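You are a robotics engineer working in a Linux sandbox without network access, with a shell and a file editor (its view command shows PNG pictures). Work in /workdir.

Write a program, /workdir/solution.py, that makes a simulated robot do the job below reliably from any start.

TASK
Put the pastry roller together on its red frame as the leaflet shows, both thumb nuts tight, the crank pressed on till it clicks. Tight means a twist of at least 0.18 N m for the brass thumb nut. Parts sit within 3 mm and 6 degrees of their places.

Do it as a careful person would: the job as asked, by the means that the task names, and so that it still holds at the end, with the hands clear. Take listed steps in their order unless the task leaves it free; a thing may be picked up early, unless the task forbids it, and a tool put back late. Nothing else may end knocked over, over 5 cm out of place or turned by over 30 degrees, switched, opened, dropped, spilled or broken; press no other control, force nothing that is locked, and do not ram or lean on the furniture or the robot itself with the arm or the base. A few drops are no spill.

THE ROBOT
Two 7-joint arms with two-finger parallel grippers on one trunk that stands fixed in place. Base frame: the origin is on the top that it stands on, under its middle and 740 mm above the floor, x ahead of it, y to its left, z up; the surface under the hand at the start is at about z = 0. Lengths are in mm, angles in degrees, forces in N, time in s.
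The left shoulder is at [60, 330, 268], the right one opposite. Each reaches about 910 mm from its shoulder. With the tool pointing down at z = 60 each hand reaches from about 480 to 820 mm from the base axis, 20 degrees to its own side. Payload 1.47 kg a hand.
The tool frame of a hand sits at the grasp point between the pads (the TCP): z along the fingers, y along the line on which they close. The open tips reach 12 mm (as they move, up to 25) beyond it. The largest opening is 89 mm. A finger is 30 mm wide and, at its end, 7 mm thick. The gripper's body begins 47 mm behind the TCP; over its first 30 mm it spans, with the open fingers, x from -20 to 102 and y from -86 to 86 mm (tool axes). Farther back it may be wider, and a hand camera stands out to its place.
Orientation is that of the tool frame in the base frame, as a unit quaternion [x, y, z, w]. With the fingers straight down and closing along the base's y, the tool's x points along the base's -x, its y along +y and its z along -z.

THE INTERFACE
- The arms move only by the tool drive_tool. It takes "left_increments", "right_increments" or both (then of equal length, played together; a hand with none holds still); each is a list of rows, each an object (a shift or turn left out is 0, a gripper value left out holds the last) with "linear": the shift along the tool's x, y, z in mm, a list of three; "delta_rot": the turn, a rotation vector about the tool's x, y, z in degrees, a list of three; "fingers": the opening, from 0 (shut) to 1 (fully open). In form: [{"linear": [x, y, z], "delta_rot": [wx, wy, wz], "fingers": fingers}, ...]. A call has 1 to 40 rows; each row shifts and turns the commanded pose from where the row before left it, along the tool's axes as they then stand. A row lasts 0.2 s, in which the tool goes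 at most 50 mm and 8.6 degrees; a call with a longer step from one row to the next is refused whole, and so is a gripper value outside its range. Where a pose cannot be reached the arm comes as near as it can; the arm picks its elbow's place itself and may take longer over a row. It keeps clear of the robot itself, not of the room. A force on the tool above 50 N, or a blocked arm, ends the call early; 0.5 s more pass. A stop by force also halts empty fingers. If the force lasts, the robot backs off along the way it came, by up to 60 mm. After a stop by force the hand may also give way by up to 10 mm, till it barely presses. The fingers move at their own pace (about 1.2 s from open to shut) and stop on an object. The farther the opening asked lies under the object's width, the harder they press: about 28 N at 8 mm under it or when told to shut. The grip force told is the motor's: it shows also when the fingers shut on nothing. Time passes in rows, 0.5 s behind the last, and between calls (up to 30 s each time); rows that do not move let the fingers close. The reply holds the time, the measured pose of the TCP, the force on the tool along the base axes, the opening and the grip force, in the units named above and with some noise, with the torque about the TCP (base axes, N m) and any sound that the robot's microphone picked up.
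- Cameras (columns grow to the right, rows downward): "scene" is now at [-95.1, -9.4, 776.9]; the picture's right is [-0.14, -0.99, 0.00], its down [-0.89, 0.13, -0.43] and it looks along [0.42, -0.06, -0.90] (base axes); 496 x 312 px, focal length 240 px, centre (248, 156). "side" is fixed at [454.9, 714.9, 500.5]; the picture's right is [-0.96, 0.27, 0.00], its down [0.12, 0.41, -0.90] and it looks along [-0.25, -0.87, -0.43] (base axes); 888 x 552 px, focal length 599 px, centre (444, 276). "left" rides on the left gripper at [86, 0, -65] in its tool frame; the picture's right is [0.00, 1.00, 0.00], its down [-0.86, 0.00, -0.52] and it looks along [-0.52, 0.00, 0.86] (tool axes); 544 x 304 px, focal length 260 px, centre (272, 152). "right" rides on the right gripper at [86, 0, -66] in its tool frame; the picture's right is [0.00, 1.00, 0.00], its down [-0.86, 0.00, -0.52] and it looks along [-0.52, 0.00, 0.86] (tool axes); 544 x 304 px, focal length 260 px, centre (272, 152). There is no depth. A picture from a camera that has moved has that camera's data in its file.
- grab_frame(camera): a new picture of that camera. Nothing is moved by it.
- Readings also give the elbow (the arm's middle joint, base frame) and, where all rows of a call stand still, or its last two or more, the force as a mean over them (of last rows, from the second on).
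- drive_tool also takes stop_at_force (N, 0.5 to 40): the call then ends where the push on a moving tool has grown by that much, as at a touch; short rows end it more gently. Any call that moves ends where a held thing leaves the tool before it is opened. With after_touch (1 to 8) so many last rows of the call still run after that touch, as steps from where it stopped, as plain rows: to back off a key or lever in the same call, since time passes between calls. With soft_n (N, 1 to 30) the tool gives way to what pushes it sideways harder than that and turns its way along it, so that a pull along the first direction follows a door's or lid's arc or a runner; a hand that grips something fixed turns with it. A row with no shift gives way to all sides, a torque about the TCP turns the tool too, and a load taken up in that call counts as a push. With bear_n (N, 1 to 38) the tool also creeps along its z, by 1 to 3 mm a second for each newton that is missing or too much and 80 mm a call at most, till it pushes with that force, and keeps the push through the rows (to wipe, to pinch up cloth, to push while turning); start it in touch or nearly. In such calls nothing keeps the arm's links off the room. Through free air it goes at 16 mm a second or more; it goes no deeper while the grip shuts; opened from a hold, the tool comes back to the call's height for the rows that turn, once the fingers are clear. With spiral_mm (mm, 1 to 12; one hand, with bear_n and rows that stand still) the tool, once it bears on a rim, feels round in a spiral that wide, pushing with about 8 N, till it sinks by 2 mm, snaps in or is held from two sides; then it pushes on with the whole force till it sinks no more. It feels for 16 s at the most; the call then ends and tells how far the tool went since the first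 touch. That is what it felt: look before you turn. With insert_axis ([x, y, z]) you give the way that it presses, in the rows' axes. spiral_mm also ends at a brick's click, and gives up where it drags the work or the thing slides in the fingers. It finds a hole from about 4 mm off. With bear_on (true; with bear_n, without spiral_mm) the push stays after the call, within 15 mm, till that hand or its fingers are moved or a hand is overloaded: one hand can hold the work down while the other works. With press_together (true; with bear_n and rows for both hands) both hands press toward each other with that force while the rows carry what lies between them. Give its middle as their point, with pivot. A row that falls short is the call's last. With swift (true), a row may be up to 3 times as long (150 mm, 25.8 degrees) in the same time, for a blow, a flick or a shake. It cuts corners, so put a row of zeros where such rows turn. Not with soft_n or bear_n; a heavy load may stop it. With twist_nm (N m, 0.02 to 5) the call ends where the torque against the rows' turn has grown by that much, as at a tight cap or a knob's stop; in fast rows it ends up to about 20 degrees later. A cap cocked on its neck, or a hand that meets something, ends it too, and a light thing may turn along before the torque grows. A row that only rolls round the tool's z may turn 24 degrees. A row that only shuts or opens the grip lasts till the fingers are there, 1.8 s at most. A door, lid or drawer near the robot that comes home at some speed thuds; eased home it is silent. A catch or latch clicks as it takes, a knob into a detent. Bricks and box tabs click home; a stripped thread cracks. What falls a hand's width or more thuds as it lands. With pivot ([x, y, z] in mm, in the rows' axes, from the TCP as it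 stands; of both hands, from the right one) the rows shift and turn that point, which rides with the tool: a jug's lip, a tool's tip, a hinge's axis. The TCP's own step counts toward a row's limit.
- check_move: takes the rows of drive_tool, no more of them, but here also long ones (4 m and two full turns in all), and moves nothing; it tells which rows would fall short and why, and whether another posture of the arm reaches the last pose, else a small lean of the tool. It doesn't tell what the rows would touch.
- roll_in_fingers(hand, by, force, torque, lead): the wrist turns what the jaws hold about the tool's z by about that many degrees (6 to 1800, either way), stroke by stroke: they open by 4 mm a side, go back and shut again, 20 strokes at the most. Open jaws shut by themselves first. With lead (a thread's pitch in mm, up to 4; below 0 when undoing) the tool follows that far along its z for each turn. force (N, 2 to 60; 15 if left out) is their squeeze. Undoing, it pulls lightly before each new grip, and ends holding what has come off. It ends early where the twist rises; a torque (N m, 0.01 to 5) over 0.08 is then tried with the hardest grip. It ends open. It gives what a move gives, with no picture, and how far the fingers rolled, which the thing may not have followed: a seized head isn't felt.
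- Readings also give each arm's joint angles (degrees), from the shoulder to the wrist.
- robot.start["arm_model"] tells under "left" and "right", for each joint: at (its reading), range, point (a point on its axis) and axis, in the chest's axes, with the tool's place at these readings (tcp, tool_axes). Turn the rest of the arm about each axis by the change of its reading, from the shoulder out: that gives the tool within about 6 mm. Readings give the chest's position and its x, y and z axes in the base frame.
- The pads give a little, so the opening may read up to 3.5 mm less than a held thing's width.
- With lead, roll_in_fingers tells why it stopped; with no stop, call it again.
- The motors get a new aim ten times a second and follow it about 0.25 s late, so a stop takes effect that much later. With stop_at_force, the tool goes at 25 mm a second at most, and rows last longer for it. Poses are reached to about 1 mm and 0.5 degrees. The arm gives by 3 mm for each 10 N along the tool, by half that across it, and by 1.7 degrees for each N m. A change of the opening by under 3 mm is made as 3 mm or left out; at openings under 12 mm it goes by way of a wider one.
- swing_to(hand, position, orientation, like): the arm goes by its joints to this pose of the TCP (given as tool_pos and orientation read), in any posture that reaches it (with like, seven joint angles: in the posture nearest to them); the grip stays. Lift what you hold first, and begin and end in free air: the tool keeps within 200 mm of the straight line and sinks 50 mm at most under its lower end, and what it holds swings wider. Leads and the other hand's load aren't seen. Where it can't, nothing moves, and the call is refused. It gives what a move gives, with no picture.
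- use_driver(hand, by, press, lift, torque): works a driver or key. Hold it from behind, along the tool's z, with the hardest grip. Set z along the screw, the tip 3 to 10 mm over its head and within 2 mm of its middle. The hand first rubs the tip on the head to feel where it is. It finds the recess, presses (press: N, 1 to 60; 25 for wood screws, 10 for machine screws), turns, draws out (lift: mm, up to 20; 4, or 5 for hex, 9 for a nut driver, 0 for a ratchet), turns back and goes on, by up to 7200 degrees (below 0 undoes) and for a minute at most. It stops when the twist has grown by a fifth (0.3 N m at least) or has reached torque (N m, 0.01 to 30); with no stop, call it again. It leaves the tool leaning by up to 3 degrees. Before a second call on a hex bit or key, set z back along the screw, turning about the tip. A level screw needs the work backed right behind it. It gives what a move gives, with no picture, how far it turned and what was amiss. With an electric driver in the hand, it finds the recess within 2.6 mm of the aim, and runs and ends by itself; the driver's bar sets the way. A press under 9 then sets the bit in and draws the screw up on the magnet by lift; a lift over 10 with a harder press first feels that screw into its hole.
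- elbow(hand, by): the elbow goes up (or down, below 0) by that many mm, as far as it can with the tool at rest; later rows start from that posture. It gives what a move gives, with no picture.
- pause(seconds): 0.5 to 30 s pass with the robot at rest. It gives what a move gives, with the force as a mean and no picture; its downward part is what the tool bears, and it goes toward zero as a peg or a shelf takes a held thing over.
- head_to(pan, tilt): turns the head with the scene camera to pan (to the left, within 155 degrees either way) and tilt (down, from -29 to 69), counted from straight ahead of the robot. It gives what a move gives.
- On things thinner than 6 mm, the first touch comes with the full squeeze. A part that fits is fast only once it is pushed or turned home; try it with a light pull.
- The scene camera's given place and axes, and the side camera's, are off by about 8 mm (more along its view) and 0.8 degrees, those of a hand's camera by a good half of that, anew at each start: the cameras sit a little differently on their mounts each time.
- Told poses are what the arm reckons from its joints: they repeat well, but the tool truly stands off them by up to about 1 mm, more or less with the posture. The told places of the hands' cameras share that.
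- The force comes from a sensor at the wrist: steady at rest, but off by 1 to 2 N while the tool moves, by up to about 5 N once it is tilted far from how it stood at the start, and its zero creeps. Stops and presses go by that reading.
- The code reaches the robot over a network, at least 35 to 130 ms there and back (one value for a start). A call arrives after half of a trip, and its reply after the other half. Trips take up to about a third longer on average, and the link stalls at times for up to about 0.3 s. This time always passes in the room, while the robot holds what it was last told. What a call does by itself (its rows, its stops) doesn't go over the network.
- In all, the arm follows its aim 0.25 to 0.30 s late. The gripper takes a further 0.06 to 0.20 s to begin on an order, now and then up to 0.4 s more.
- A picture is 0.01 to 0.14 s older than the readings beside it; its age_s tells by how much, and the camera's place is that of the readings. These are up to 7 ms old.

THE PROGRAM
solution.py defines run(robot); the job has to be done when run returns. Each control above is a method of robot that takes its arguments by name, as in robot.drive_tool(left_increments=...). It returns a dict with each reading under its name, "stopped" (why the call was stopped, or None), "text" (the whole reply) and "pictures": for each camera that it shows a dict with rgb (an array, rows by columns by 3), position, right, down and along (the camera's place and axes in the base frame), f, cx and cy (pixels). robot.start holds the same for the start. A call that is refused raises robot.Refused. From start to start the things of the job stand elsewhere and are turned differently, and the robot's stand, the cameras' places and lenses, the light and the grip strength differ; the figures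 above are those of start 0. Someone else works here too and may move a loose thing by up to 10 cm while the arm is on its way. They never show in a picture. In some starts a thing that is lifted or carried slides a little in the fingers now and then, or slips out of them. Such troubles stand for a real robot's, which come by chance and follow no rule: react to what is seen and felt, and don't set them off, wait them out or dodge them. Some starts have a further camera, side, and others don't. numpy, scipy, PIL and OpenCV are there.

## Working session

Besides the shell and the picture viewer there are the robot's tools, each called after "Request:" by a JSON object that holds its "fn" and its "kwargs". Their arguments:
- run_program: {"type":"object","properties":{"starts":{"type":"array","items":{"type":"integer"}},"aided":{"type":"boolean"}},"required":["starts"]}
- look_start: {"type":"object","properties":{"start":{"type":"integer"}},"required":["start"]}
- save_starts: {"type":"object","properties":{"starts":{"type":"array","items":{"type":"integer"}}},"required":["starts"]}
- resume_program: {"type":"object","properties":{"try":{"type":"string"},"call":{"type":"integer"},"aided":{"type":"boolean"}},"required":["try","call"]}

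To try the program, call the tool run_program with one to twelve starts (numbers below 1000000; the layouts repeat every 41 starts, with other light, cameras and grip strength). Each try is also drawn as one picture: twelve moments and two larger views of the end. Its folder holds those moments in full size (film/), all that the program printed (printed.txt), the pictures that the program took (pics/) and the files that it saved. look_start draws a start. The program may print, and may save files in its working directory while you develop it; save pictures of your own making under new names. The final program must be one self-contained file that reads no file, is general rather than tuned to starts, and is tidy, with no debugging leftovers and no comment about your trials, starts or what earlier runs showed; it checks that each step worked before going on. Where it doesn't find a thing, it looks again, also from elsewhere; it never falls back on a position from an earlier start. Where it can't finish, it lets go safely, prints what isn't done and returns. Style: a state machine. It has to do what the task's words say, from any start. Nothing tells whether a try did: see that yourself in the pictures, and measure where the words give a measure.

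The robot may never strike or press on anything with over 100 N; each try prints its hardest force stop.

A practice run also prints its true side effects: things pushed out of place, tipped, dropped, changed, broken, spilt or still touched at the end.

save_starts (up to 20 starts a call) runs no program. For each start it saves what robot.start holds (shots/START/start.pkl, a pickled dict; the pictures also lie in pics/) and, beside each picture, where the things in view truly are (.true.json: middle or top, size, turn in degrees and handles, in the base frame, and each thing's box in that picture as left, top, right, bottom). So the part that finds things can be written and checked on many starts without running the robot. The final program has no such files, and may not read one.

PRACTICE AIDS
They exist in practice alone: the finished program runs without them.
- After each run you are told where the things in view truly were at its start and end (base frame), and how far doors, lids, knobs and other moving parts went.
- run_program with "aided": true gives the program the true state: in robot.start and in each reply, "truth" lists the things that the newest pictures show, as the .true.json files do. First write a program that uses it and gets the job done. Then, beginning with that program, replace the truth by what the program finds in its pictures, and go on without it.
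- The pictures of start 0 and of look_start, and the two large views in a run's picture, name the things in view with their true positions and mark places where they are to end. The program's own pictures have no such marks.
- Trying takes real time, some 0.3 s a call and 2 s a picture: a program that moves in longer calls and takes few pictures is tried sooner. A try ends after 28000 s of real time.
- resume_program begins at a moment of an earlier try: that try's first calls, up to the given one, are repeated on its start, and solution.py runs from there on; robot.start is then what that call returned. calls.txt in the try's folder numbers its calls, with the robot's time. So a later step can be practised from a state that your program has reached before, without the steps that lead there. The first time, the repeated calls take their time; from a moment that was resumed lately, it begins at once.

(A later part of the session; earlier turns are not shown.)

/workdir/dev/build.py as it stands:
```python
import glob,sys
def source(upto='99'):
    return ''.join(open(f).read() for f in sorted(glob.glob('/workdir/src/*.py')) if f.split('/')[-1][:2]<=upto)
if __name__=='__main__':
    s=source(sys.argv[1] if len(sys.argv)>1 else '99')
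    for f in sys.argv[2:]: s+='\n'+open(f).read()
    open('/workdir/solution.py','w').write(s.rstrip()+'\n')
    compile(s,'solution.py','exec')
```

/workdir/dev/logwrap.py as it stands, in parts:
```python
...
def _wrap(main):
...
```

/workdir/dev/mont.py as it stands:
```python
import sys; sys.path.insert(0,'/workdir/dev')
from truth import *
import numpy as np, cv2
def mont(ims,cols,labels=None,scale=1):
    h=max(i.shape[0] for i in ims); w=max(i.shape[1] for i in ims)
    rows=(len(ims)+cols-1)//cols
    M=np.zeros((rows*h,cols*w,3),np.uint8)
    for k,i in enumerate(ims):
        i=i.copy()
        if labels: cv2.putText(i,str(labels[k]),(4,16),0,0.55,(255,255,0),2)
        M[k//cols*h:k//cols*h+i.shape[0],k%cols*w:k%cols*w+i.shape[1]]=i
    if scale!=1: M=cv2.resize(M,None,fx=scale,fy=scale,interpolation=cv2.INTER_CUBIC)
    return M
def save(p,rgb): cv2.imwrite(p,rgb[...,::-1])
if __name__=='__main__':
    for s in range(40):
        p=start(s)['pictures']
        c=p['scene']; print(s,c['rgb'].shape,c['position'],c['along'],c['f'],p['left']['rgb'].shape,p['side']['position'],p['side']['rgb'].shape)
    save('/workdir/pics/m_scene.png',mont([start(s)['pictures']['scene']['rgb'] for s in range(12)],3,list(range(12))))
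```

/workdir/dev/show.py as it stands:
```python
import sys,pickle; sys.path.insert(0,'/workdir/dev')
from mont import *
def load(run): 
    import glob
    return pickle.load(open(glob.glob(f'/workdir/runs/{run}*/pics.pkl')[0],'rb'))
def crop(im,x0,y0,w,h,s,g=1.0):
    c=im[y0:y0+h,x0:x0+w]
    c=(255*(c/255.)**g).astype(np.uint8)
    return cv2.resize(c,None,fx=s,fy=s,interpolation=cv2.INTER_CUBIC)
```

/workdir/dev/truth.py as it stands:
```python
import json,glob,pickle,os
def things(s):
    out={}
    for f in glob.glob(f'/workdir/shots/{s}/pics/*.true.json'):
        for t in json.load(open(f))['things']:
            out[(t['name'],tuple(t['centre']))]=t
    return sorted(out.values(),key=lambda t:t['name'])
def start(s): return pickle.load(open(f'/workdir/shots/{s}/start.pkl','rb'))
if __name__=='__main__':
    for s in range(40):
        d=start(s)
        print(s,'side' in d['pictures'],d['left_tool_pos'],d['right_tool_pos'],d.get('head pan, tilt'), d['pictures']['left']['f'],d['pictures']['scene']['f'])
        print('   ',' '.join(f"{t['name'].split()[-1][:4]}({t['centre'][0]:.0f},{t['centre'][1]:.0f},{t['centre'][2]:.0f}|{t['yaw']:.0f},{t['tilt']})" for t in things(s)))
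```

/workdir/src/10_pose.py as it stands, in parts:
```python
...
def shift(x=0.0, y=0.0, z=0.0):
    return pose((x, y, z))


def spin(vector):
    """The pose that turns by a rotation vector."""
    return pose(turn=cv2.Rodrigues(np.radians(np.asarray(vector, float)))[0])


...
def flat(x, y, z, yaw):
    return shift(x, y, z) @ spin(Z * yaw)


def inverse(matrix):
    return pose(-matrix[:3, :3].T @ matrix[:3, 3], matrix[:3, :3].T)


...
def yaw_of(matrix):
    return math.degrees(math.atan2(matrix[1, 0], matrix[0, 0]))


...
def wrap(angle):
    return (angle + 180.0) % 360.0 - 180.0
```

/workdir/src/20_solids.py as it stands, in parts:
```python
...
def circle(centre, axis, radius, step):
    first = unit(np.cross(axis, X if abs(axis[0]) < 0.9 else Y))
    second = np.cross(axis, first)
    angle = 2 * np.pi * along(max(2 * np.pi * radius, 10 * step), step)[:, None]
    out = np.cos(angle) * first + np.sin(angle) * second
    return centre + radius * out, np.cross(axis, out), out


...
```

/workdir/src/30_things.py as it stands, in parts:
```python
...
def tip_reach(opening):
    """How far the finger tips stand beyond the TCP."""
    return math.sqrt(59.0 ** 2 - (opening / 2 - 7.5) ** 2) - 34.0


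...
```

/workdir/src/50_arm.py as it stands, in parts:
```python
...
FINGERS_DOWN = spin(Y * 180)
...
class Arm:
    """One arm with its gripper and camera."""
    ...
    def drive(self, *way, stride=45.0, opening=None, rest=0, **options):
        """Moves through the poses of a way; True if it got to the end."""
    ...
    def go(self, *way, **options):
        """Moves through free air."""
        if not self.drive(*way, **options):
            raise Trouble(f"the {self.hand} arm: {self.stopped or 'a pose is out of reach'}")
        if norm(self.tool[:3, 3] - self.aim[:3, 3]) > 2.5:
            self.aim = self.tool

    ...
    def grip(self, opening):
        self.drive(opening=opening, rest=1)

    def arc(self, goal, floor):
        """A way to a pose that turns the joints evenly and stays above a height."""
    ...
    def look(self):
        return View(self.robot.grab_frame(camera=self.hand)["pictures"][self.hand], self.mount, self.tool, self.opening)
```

```bash
cd /workdir && cat runs/009_start1/out.txt; python3 -c "
import sys; sys.path.insert(0,'dev')
from show import *
for s,n in ((1,'a'),(3,'b'),(4,'c')):
    P=load(f'009_start{s}')
    save(f'pics/{n}.png',mont([p[2]['rgb'] for p in P],2,[f'{p[1]} {np.round(p[2][\"position\"])}' for p in P],1.4))
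"
```

```text
right -240 [-21.6 -42.3  49.1 132.2   9.8  85.5 105.7] (array([ 38.59, -23.94,   3.08, 131.72, -15.13,  87.17, 134.  ]), np.float64(0.16938315217175826))
right -420 [-24.  -49.   25.9 147.2  -2.3  76.7  84.7] (array([ 12.02, -42.7 ,  -0.28, 146.22, -21.93,  81.84, 106.  ]), np.float64(0.059625458749281865))
right -600 [-36.6 -37.8   7.1 146.3 -16.5  60.9  66. ] (array([-29.55, -37.48,   1.44, 146.08, -20.88,  62.2 ,  70.  ]), np.float64(0.05928862307166075))
left -80 [ 27.2 -20.1  18.5 133.2  27.1  52.9 -58.8] (array([ 49.87, -19.21,  -1.96, 133.97,  18.26,  50.02, -52.  ]), np.float64(0.0443340602416396))
left 90 [ 19.8 -40.3   1.8 147.3  23.5  66.5 -77.2] (array([ 21.88, -40.22,   0.06, 147.25,  22.38,  66.1 , -76.  ]), np.float64(0.061857241022236))
left 260 [  9.4 -44.6 -19.1 146.2   9.   78.8 -96.2] (array([ -16.32,  -41.51,    0.29,  145.26,   21.45,   83.16, -110.  ]), np.float64(0.05704387627293293))
real 23 cpu 0
```

View /workdir/pics/a.png

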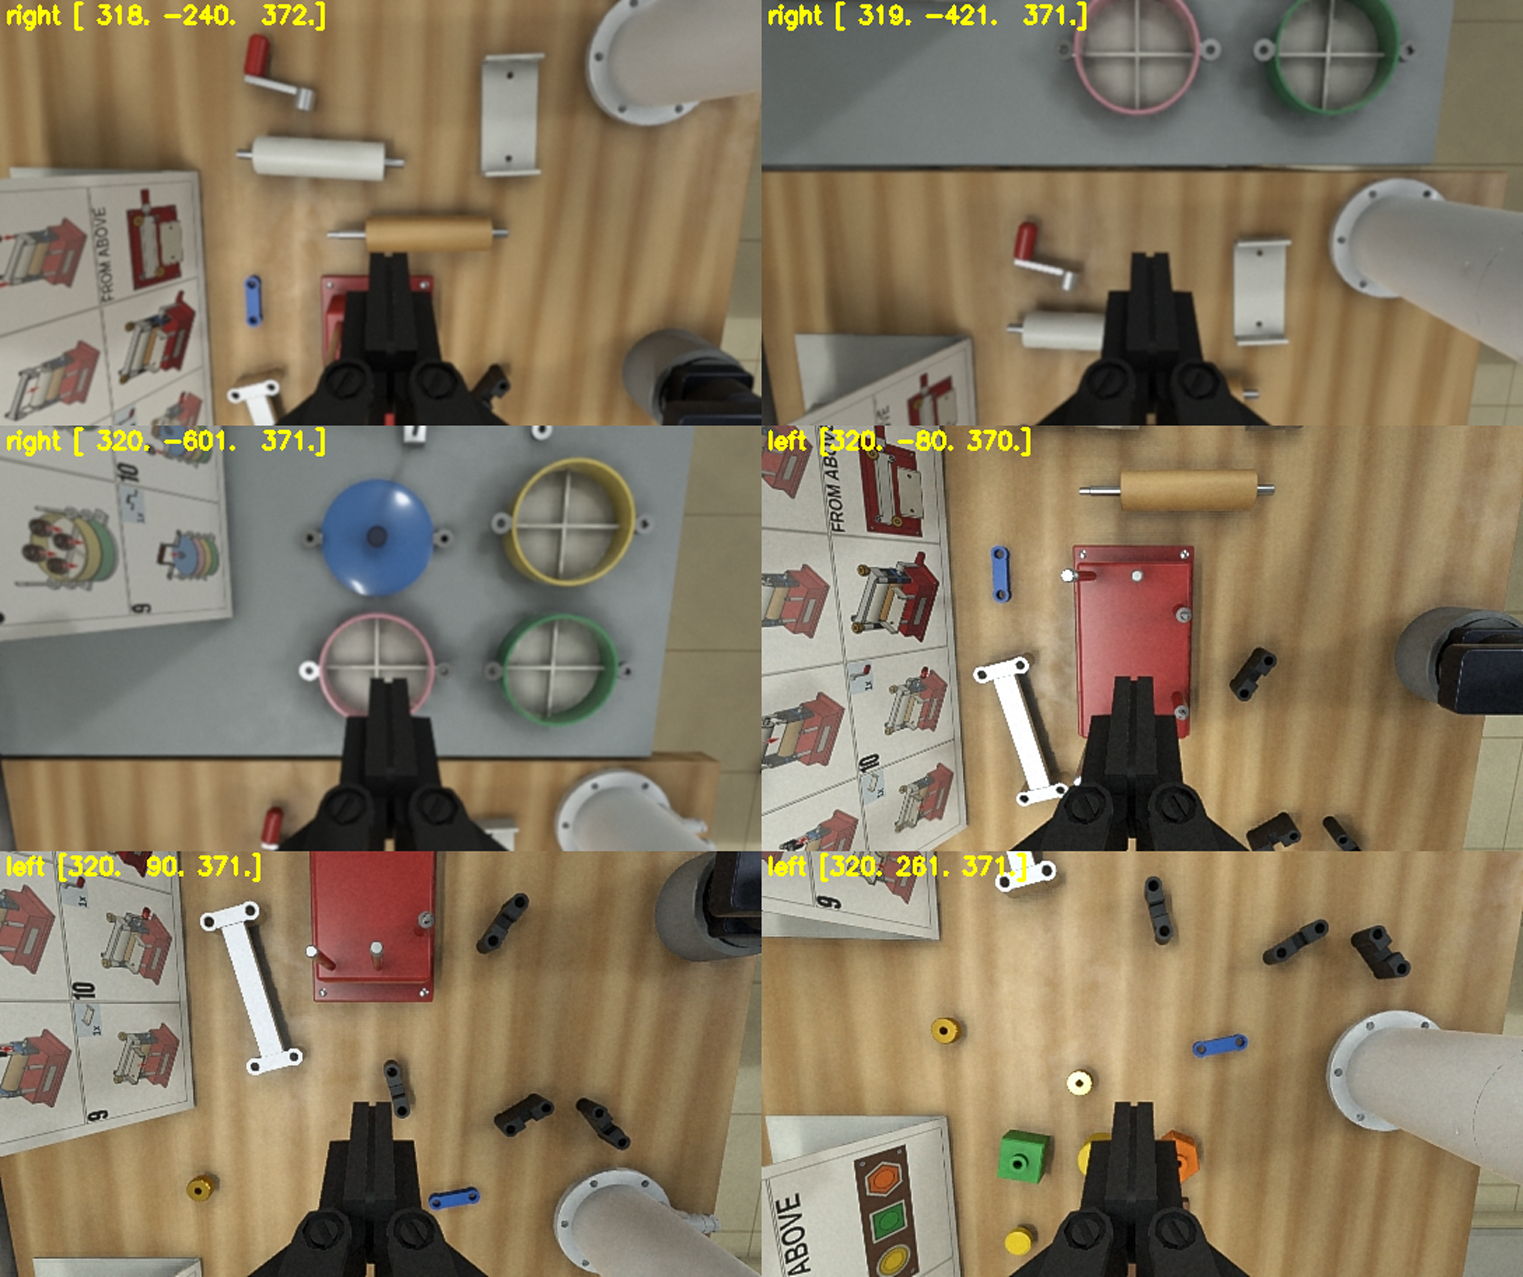

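View /workdir/pics/b.png

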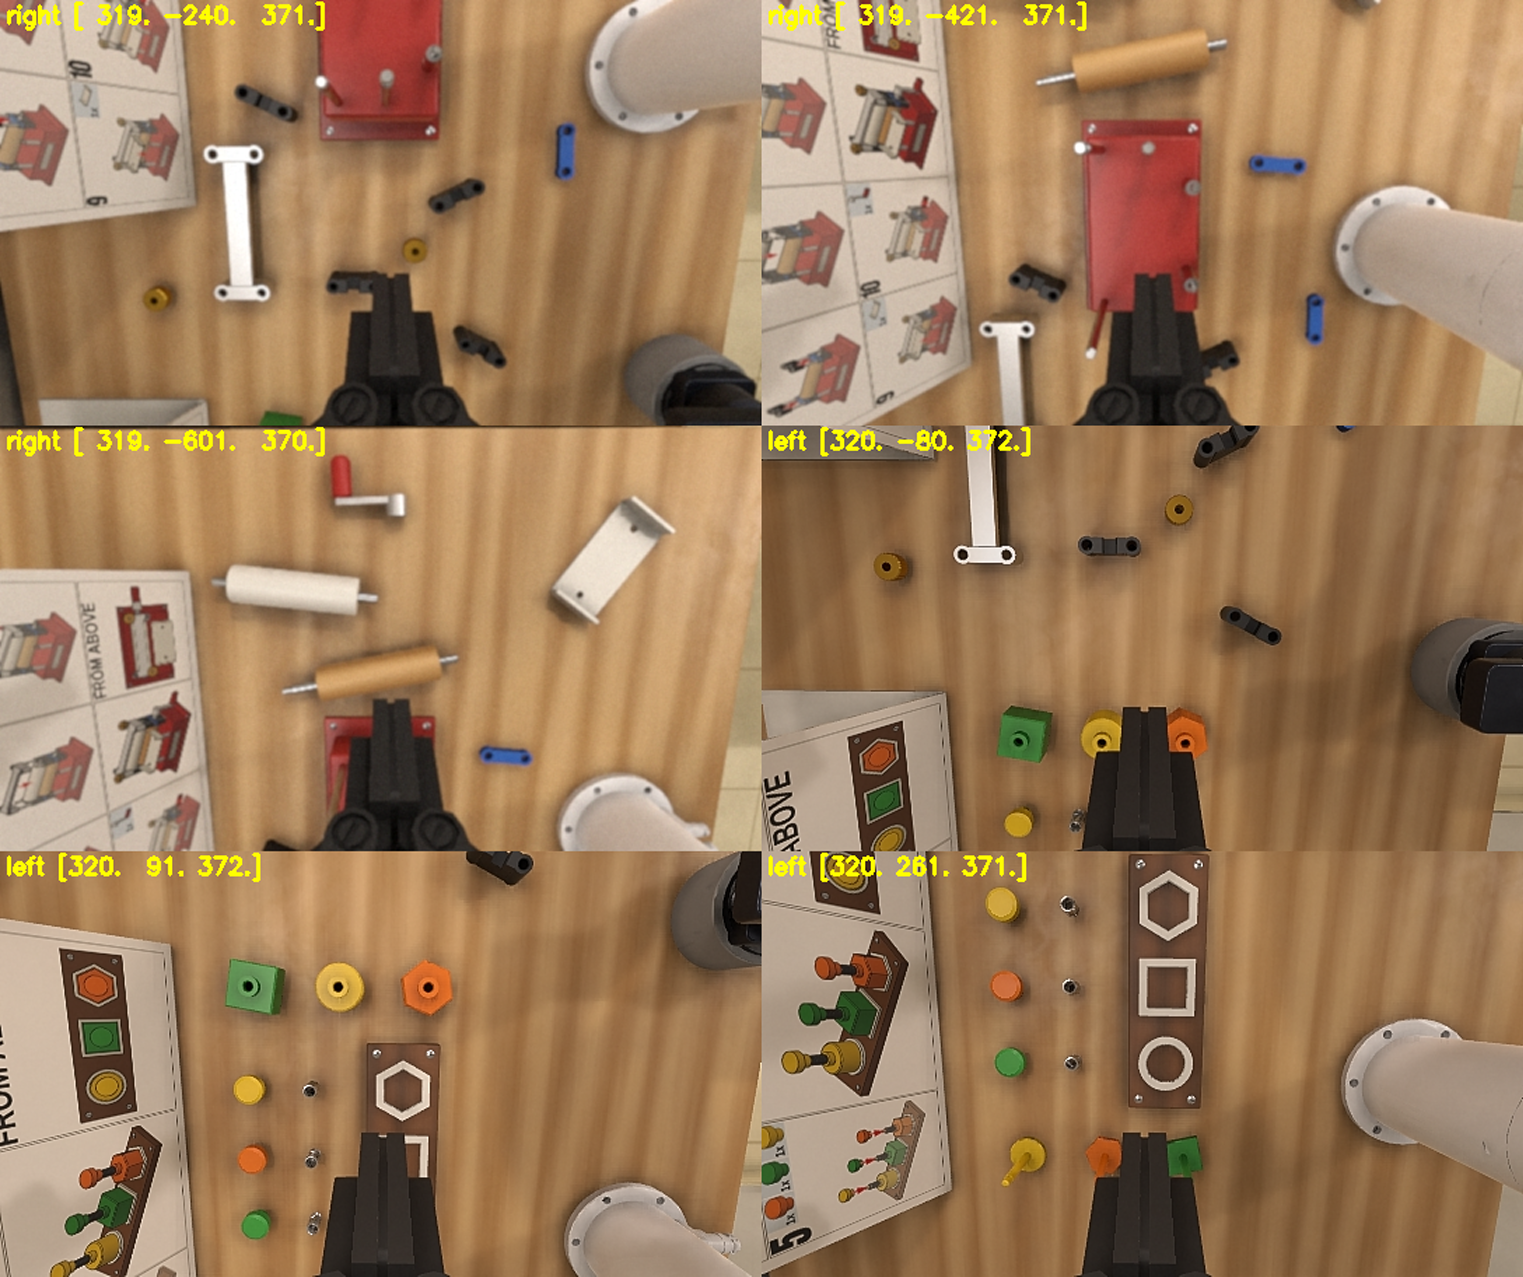

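View /workdir/pics/c.png

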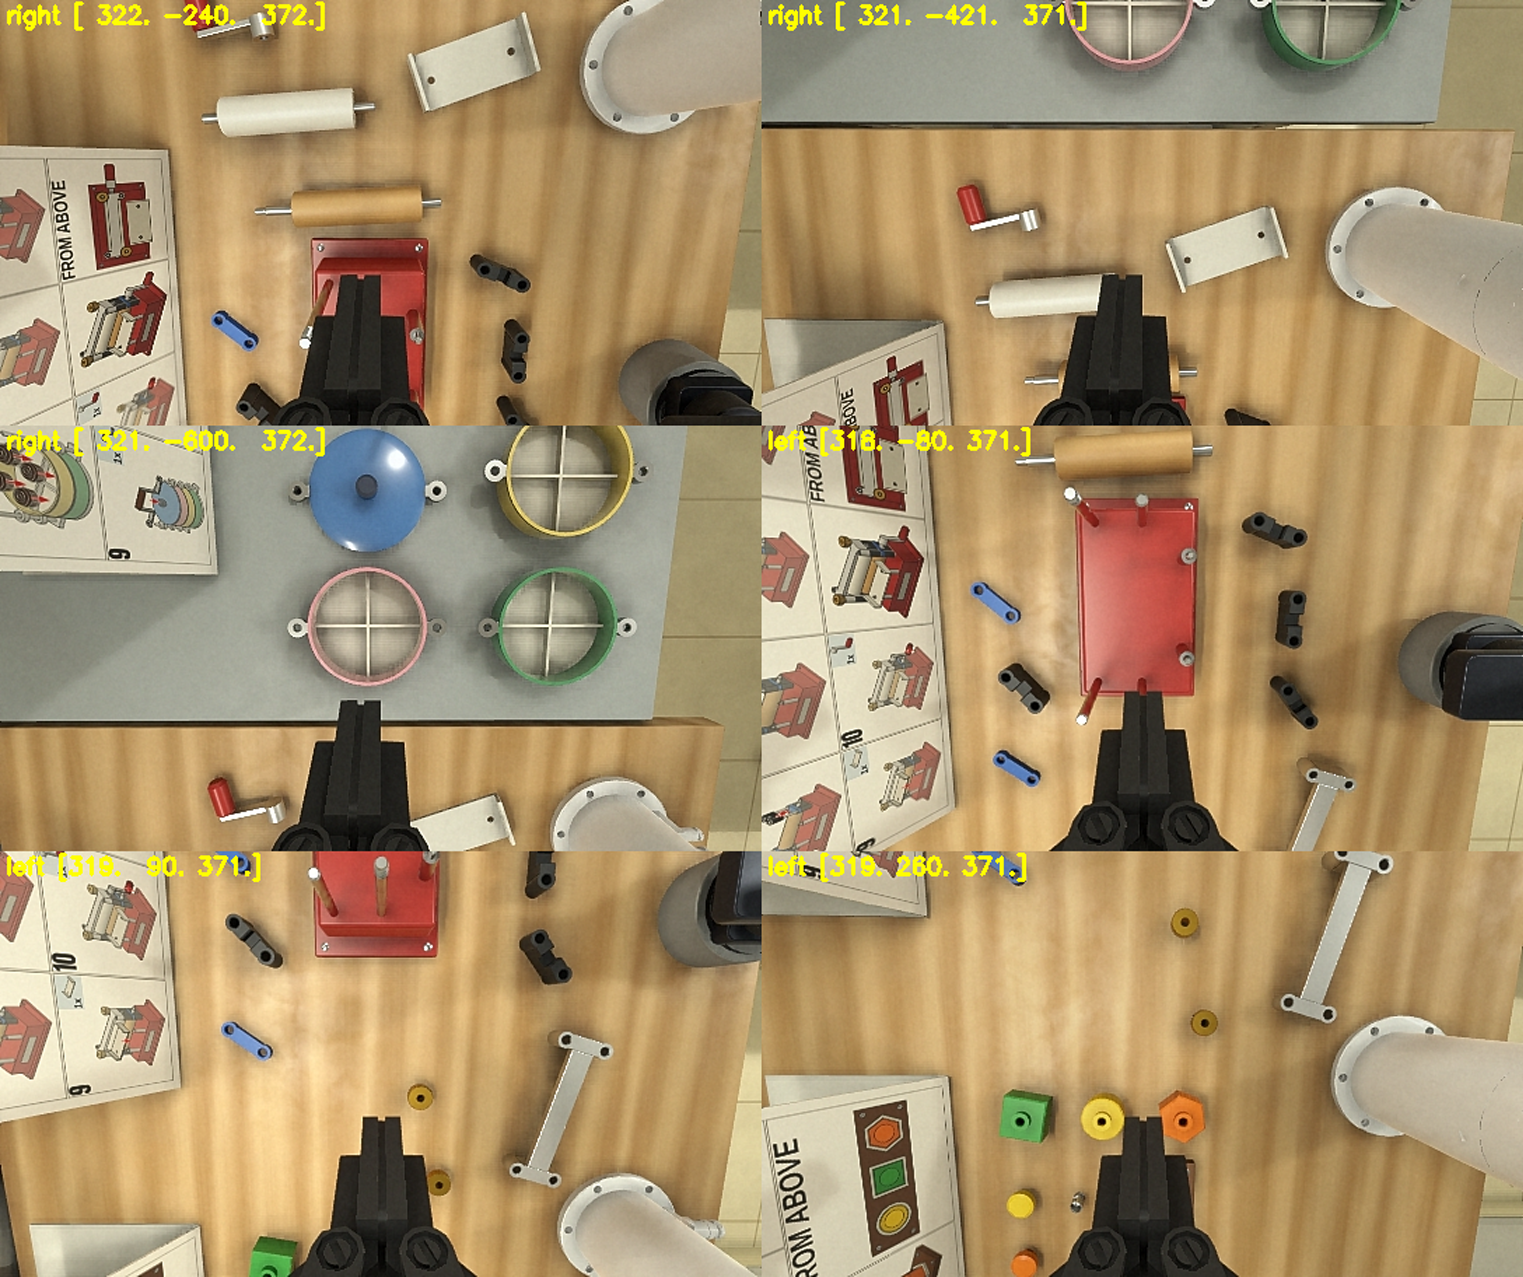

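```bash
cd /workdir && python3 -c "
import sys; sys.path.insert(0,'dev')
from truth import *
for t in things(0): print({k:v for k,v in t.items() if k!='box'})
"; python3 - <<'E'
import sys; sys.path.insert(0,'/workdir/dev')
from truth import *
import numpy as np, cv2
# layout plots
ims=[]
for s in range(40):
    im=np.full((330,520,3),255,np.uint8)
    P=lambda x,y:(int(260-(y+170)*0.42),int(310-x*0.42))
    for y in (330,-330): cv2.circle(im,P(60,y),int(63*.42),(200,200,200),-1)
    cv2.circle(im,P(0,0),21,(120,120,120),-1)
    for t in things(s):
        n=t['name']; c=t['centre']; sz=t.get('size',[10,10,10])
        col=(220,220,220)
        for k,v in (('block',(0,0,0)),('spacer',(0,0,255)),('bridge',(128,128,128)),('thumb nut',(200,160,0)),('chute',(0,170,170)),('crank',(255,0,255)),('drive',(200,120,40)),('roller',(0,200,0)),('frame',(255,0,0)),('leaflet',(150,100,200))):
            if k in n: col=v; break
        if 'frame' in n: col=(255,0,0)
        if 'leaflet' in n: col=(150,100,200)
        a=np.radians(t['yaw']); R=np.array([[np.cos(a),-np.sin(a)],[np.sin(a),np.cos(a)]])
        q=[P(*(np.array(c[:2])+R@np.array([i*sz[0]/2,j*sz[1]/2]))) for i,j in ((1,1),(1,-1),(-1,-1),(-1,1))]
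        cv2.polylines(im,[np.array(q)],True,col,1,cv2.LINE_AA)
    cv2.putText(im,str(s),(4,16),0,.6,(0,0,0),2); cv2.rectangle(im,(0,0),(519,329),(0,0,0))
    ims.append(im)
from mont import *
save('/workdir/pics/a.png',mont(ims[:20],4)); save('/workdir/pics/b.png',mont(ims[20:],4))
E
```

```text
{'name': 'bearing block', 'centre': [266.0, 285.0, 15.0], 'size': [15.0, 55.0, 30.0], 'yaw': 63.0, 'tilt': 0, 'foot_top_z': [0.0, 30.0]}
{'name': 'bearing block', 'centre': [434.0, 80.0, 15.0], 'size': [15.0, 55.0, 30.0], 'yaw': -17.0, 'tilt': 0, 'foot_top_z': [0.0, 30.0]}
{'name': 'bearing block', 'centre': [150.0, -175.0, 15.0], 'size': [15.0, 55.0, 30.0], 'yaw': 127.0, 'tilt': 0, 'foot_top_z': [0.0, 30.0]}
{'name': 'bearing block', 'centre': [165.0, 166.0, 15.0], 'size': [15.0, 55.0, 30.0], 'yaw': 44.0, 'tilt': 0, 'foot_top_z': [0.0, 30.0]}
{'name': 'blue tiffin lid', 'centre': [275.0, -688.0, 14.0], 'size': [149.0, 110.0, 28.0], 'yaw': 0.0, 'tilt': 0, 'foot_top_z': [0.0, 28.0]}
{'name': 'brass thumb nut', 'centre': [94.0, 30.0, 9.0], 'size': [26.0, 26.0, 18.0], 'yaw': -5.0, 'tilt': 0, 'foot_top_z': [0.0, 18.0]}
{'name': 'brass thumb nut', 'centre': [394.0, 12.0, 9.0], 'size': [26.0, 26.0, 18.0], 'yaw': 163.0, 'tilt': 0, 'foot_top_z': [0.0, 18.0]}
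{'name': 'feed chute', 'centre': [161.0, -287.0, 9.0], 'size': [112.0, 54.0, 18.0], 'yaw': -87.0, 'tilt': 0, 'foot_top_z': [0.0, 18.0]}
{'name': 'pastry roller leaflet', 'centre': [568.0, -67.0, 133.0], 'size': [420.0, 193.0, 265.0], 'yaw': -90.0, 'tilt': 0, 'foot_top_z': [0.0, 265.0]}
{'name': 'pink tiffin tier', 'centre': [275.0, -560.0, 15.0], 'size': [149.0, 110.0, 30.0], 'yaw': 0.0, 'tilt': 0, 'foot_top_z': [0.0, 30.0]}
{'name': 'roller bridge', 'centre': [314.0, 134.0, 12.0], 'size': [155.0, 55.0, 24.0], 'yaw': -176.0, 'tilt': 0, 'foot_top_z': [0.0, 24.0]}
{'name': 'roller crank', 'centre': [371.0, -379.0, 10.0], 'size': [72.0, 20.0, 56.0], 'yaw': 15.0, 'tilt': 90, 'foot_top_z': [0.0, 20.0]}
{'name': 'roller spacer', 'centre': [401.0, -126.0, 5.0], 'size': [15.0, 55.0, 9.0], 'yaw': 155.0, 'tilt': 0, 'foot_top_z': [0.0, 9.0]}
{'name': 'roller spacer', 'centre': [146.0, -51.0, 5.0], 'size': [15.0, 55.0, 9.0], 'yaw': -49.0, 'tilt': 0, 'foot_top_z': [0.0, 9.0]}
{'name': 'white top roller', 'centre': [362.0, -294.0, 18.0], 'size': [35.0, 35.0, 162.0], 'yaw': -82.0, 'tilt': 90, 'foot_top_z': [0.0, 35.0]}
{'name': 'wooden drive roller', 'centre': [320.0, -207.0, 18.0], 'size': [35.0, 35.0, 181.0], 'yaw': -79.0, 'tilt': 90, 'foot_top_z': [0.0, 35.0]}
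```

View /workdir/pics/a.png

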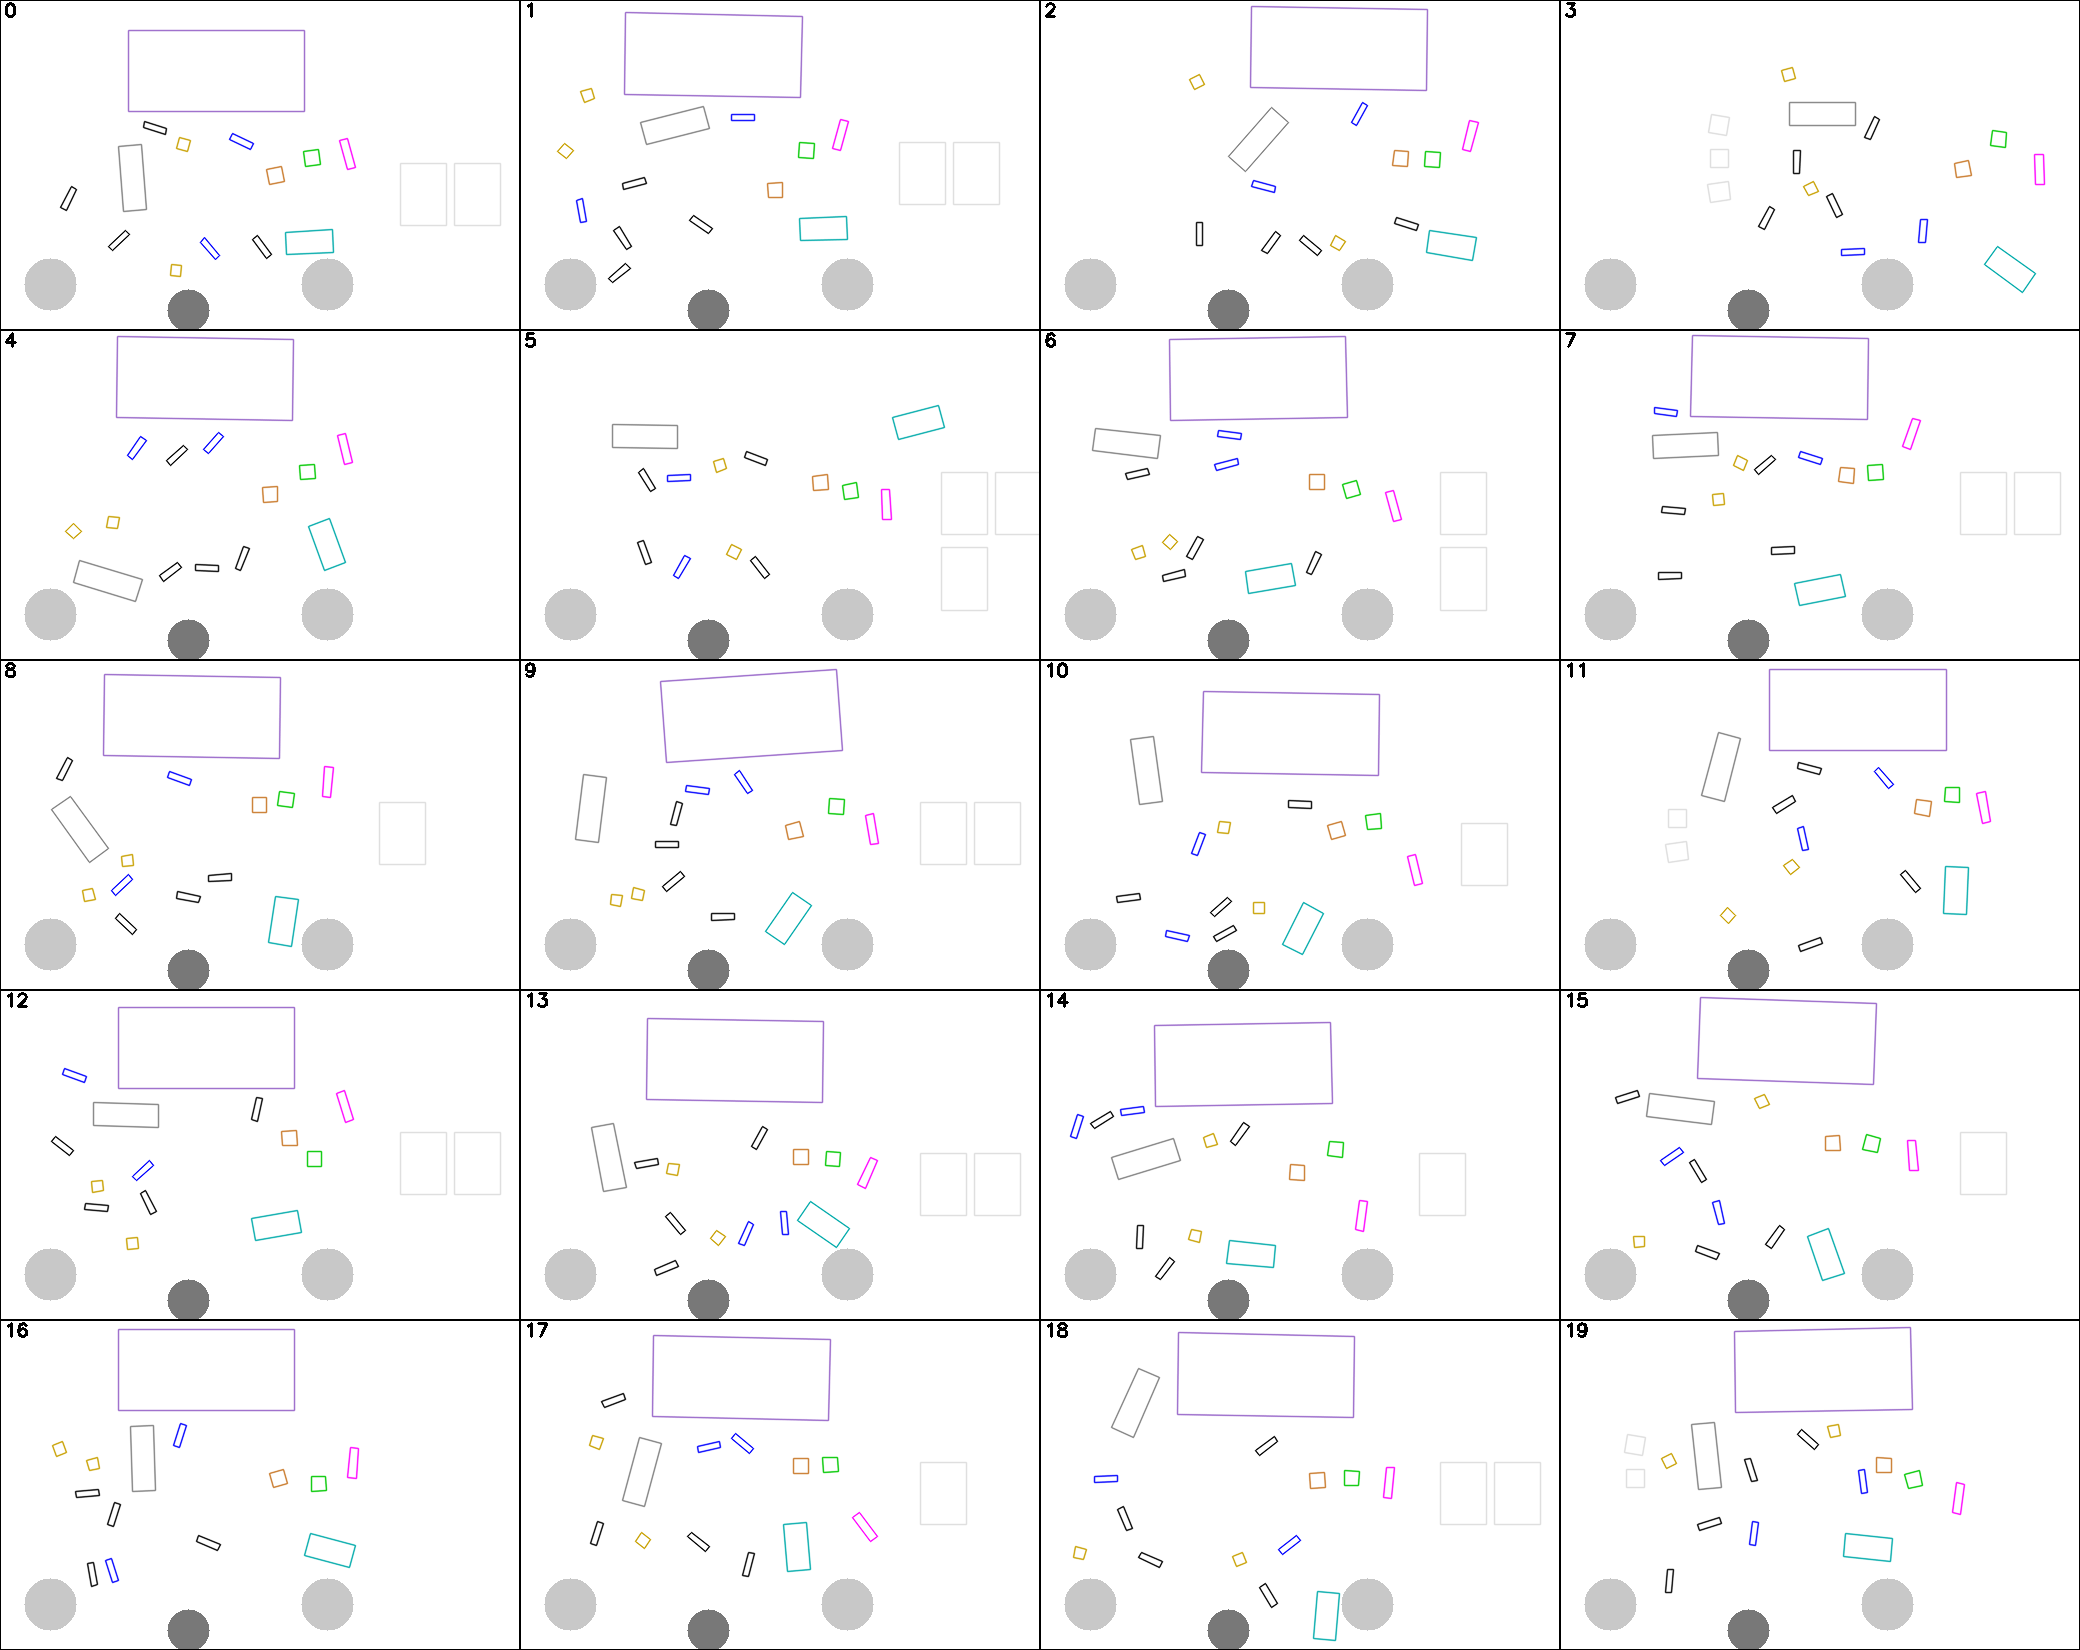

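```bash
cd /workdir && cat > dev/exp.py <<'E'
F0=flat(289.3,-59.7,0,0)
def say(arm,tag,ref=F0):
    T=inverse(ref)@arm.tool
    print(f'[{SPY.n}] {tag}: t={SPY.last["clock"]} p',T[:3,3],'yaw %.1f'%wrap(yaw_of(T@FINGERS_DOWN)),'F',arm.force,'M',arm.torque,'w',arm.opening,arm.squeeze,arm.stopped)
def held(x,z_tip,yaw,w,y=0,tilt=0):
    return shift(x,y,z_tip)@spin(Z*yaw)@spin(Y*tilt)@FINGERS_DOWN@shift(z=-tip_reach(w))
def up(T,z):
    T=T.copy(); T[2,3]=z; return T
def travel(arm,T,z=235,**k):
    if arm.aim[2,3]<z-1: arm.go(up(arm.aim,z))
    arm.go(*arm.arc(up(T,z),z),**k)
def settle(arm,T):
    arm.go(T,rest=2)
def pick(arm,T,opening,close=0,pre=45):
    travel(arm,T,opening=opening)
    arm.go(shift(z=pre)@T,rest=1); arm.look()
    arm.go(shift(z=8)@T); arm.drive(T,stride=3,rest=1,stop_at_force=8); say(arm,'down'); arm.look()
    arm.grip(close); arm.drive(rest=2); say(arm,'gripped'); arm.look()
    arm.go(shift(z=30)@arm.aim,stride=15)
    arm.go(up(arm.aim,235),rest=2); say(arm,'lifted'); arm.look()
E
cat > dev/e1.py <<'E'
def main(robot):
    L,R=Arm(robot,'left'),Arm(robot,'right')
    G=held(0,18,180,14)
    pick(L,flat(434,80,0,73-180)@G,34)
    P=F0@shift(0,70,0)
    travel(L,P@G); L.look()
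    L.go(P@shift(z=170)@G,rest=2); say(L,'hover'); L.look()
    for dx,dy in ((0,0),(0,1),(0,-1),(0,2),(0,-2),(1,0),(-1,0),(2,0),(-2,0),(0,3)):
        Q=P@shift(dx,dy,0)
        L.go(Q@shift(z=165)@G,rest=2)
        ok=L.drive(Q@shift(z=152)@G,stride=1.5,stop_at_force=6,rest=2); say(L,f'try {dx} {dy}')
        if ok:
            L.drive(Q@shift(z=138)@G,stride=2,stop_at_force=6,rest=2); say(L,f'   deeper')
        if (dx,dy)==(0,0): L.look()
        L.go(up(L.aim,(P@shift(z=168)@G)[2,3]),stride=5)
    L.go(P@shift(z=165)@G,rest=2); L.look()
    L.drive(P@shift(z=138)@G,stride=2,stop_at_force=6,rest=2); say(L,f'in')
    L.drive(P@shift(z=76)@G,stride=5,stop_at_force=6,rest=2); say(L,f'down'); L.look()
    L.grip(26); L.drive(rest=2); say(L,'open'); L.look()
    L.go(up(L.aim,235),stride=20); L.look()
run=_wrap(main)
E
python3 dev/build.py 99 dev/logwrap.py dev/exp.py dev/e1.py
```

```text
(no output)
```

Request:
{"fn": "run_program", "kwargs": {"starts": [0]}}

```text
start 0: the program ran to its end; ended at 101 s after 64 calls; force stops 0; side effects: none; picture: runs/010_start0/film.png
truly, at the start (base frame, mm): bearing block middle [266.0, 285.0, 15.0], turned 63.0 degrees; bearing block middle [434.0, 80.0, 15.0], turned -17.0 degrees; roller spacer middle [401.0, -126.0, 5.0], turned 155.0 degrees; bearing block middle [150.0, -175.0, 15.0], turned 127.0 degrees; bearing block middle [165.0, 166.0, 15.0], turned 44.0 degrees; roller spacer middle [146.0, -51.0, 5.0], turned -49.0 degrees; wooden drive roller middle [320.0, -207.0, 18.0], turned -79.0 degrees; white top roller middle [362.0, -294.0, 18.0], turned -82.0 degrees; roller bridge middle [314.0, 134.0, 12.0], turned -176.0 degrees; feed chute middle [161.0, -287.0, 9.0], turned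 -87.0 degrees; brass thumb nut middle [94.0, 30.0, 9.0], turned -5.0 degrees; brass thumb nut middle [394.0, 12.0, 9.0], turned 163.0 degrees; roller crank middle [371.0, -379.0, 10.0], turned 15.0 degrees; pastry roller leaflet middle [568.0, -67.0, 133.0], turned -90.0 degrees; pink tiffin tier middle [275.0, -560.0, 15.0], turned 0.0 degrees; blue tiffin lid middle [275.0, -688.0, 14.0], turned 0.0 degrees
truly, at the end (base frame, mm): bearing block middle [266.0, 285.0, 15.0], turned 63.0 degrees; bearing block middle [290.0, 10.0, 70.0], turned 90.0 degrees; roller spacer middle [401.0, -126.0, 5.0], turned 155.0 degrees; bearing block middle [150.0, -175.0, 15.0], turned 127.0 degrees; bearing block middle [165.0, 166.0, 15.0], turned 44.0 degrees; roller spacer middle [146.0, -51.0, 5.0], turned -49.0 degrees; wooden drive roller middle [320.0, -207.0, 18.0], turned -79.0 degrees; white top roller middle [362.0, -294.0, 18.0], turned -82.0 degrees; roller bridge middle [314.0, 134.0, 12.0], turned -176.0 degrees; feed chute middle [161.0, -287.0, 9.0], turned -87.0 degrees; brass thumb nut middle [94.0, 30.0, 9.0], turned -5.0 degrees; brass thumb nut middle [394.0, 12.0, 9.0], turned 163.0 degrees; roller crank middle [371.0, -379.0, 10.0], turned 15.0 degrees; pastry roller leaflet middle [568.0, -67.0, 133.0], turned -90.0 degrees; pink tiffin tier middle [275.0, -560.0, 15.0], turned 0.0 degrees; blue tiffin lid middle [275.0, -688.0, 14.0], turned 0.0 degrees
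[61] open: t=99.0 p [ -0.3  70.1 118.8] yaw 179.7 F [-0.4  0.   0.3] M [ 0.   -0.05 -0.01] w 26.5 0.0 None
real 158 cpu 1
```

```bash
cd /workdir && cat runs/010_start0/out.txt | cut -c1-220; cat > dev/v.py <<'E'
import sys; sys.path.insert(0,'/workdir/dev')
from show import *
run=sys.argv[1]; P=load(run)
sel=range(len(P)) if len(sys.argv)<3 or sys.argv[2]=='all' else [k for k in range(len(P)) if P[k][0] in eval(sys.argv[2])]
cols=int(sys.argv[3]) if len(sys.argv)>3 else 3
sc=float(sys.argv[4]) if len(sys.argv)>4 else 1.0
save('/workdir/pics/a.png',mont([P[k][2]['rgb'] for k in sel],cols,[f'{P[k][0]} {P[k][1]}' for k in sel],sc))
E
python3 dev/v.py 010
```

```text
[5] down: t=6.6 p [145.2 139.8  42.9] yaw 72.9 F [-0.2 -0.2  0.1] M [ 0.03 -0.02  0.01] w 34.0 0.1 None
[8] gripped: t=9.2 p [145.2 139.8  42.9] yaw 72.9 F [-0.1 -0.1  0.4] M [0.02 0.   0.  ] w 14.1 27.6 None
[11] lifted: t=12.2 p [144.8 139.8 234.9] yaw 72.9 F [-0.2 -0.1 -0.3] M [ 0.02 -0.03 -0.01] w 14.1 27.9 None
[15] hover: t=17.4 p [  0.1  70.3 213.2] yaw 179.8 F [ 0.   0.  -0.2] M [-0.01  0.   -0.01] w 14.1 28.0 None
[18] try 0 0: t=21.6 p [  0.3  69.9 195.4] yaw 179.8 F [ 0.   0.  -0.3] M [0.02 0.   0.  ] w 14.1 27.4 None
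[19]    deeper: t=24.0 p [  0.3  69.9 181.4] yaw 179.8 F [ 0.  -0.1 -0.2] M [0.03 0.   0.  ] w 14.1 27.9 None
[23] try 0 1: t=30.0 p [  0.4  70.6 195.8] yaw 179.9 F [ 0.1 -1.2 -0.4] M [-0.02 -0.03  0.01] w 14.1 28.1 None
[24]    deeper: t=32.5 p [  0.2  70.4 182. ] yaw 179.9 F [ 0.3 -2.9 -0.2] M [-0.1   0.02  0.06] w 14.1 27.8 None
[27] try 0 -1: t=38.4 p [  0.2  69.4 196.1] yaw 179.8 F [ 0.  -0.1 -0.3] M [ 0.01  0.   -0.01] w 14.1 27.6 None
[28]    deeper: t=40.8 p [  0.6  69.3 181.9] yaw 179.8 F [ 0.   0.  -0.1] M [ 0.    0.01 -0.01] w 14.1 27.3 None
[31] try 0 2: t=46.7 p [  0.2  70.7 196.6] yaw 179.9 F [ 0.  -3.1  0.5] M [-0.12  0.01  0.05] w 14.1 28.2 None
[32]    deeper: t=49.1 p [  0.3  70.9 183.5] yaw 179.9 F [-0.4 -4.6  0.7] M [-0.17  0.03  0.09] w 14.1 28.2 None
  [35] TEXT stopped in row 8 (left hand): the force on the tool changed by as much as was asked; the commanded pose now lies on the row's line, as far along as the tool got
[35] try 0 -2: t=54.4 p [  0.7  69.  203.3] yaw 179.8 F [0.  0.8 0.4] M [ 0.06  0.01 -0.02] w 14.1 27.7 stopped in row 8 (left hand): the force on the tool changed by as much as was asked; the commanded pose now lies on 
[38] try 1 0: t=59.5 p [  0.9  69.3 195.4] yaw -179.7 F [-0.3  0.  -0.2] M [ 0.   -0.04  0.01] w 14.1 27.9 None
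[39]    deeper: t=61.9 p [  0.3  69.5 181. ] yaw -179.7 F [-0.2  0.  -0.1] M [ 0.01 -0.01  0.  ] w 14.1 28.3 None
[42] try -1 0: t=67.8 p [ -0.4  69.4 195.9] yaw -179.7 F [2.8 2.1 1. ] M [ 0.03 -0.11 -0.03] w 14.1 27.6 None
  [43] TEXT stopped in row 6 (left hand): the force on the tool changed by as much as was asked; the commanded pose now lies on the row's line, as far along as the tool got
[43]    deeper: t=69.6 p [ -0.4  69.4 189.8] yaw -179.7 F [2.4 0.5 0.9] M [ 0.02 -0.09 -0.03] w 14.1 28.1 stopped in row 6 (left hand): the force on the tool changed by as much as was asked; the commanded pose now lies o
[46] try 2 0: t=75.3 p [  0.4  69.8 195.3] yaw 179.8 F [-0.1 -0.1 -0.1] M [ 0.02 -0.02  0.  ] w 14.1 28.2 None
[47]    deeper: t=77.7 p [  0.8  69.6 181.6] yaw 179.8 F [-0.4  0.  -0.1] M [ 0.01 -0.04  0.  ] w 14.1 28.1 None
  [50] TEXT stopped in row 7 (left hand): the force on the tool changed by as much as was asked; the commanded pose now lies on the row's line, as far along as the tool got
[50] try -2 0: t=82.7 p [ -3.2  69.3 204.7] yaw 179.8 F [-0.3  0.1  0.6] M [-0.02 -0.04  0.  ] w 14.1 28.2 stopped in row 7 (left hand): the force on the tool changed by as much as was asked; the commanded pose now lies 
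  [53] TEXT stopped in row 6 (left hand): the force on the tool changed by as much as was asked; the commanded pose now lies on the row's line, as far along as the tool got
[53] try 0 3: t=86.8 p [ -0.1  73.2 204.9] yaw -179.8 F [-0.4  0.2  0.8] M [ 0.02 -0.03 -0.01] w 14.1 27.7 stopped in row 6 (left hand): the force on the tool changed by as much as was asked; the commanded pose now lies 
[57] in: t=93.0 p [  0.4  70.  181.5] yaw 179.7 F [-0.3  0.1 -0.2] M [-0.02 -0.05  0.01] w 14.1 27.5 None
[58] down: t=96.6 p [ -0.3  70.1 118.8] yaw 179.7 F [-0.3  0.  -0.1] M [ 0.   -0.04 -0.01] w 14.1 28.0 None
[61] open: t=99.0 p [ -0.3  70.1 118.8] yaw 179.7 F [-0.4  0.   0.3] M [ 0.   -0.05 -0.01] w 26.5 0.0 None
real 158 cpu 1
```

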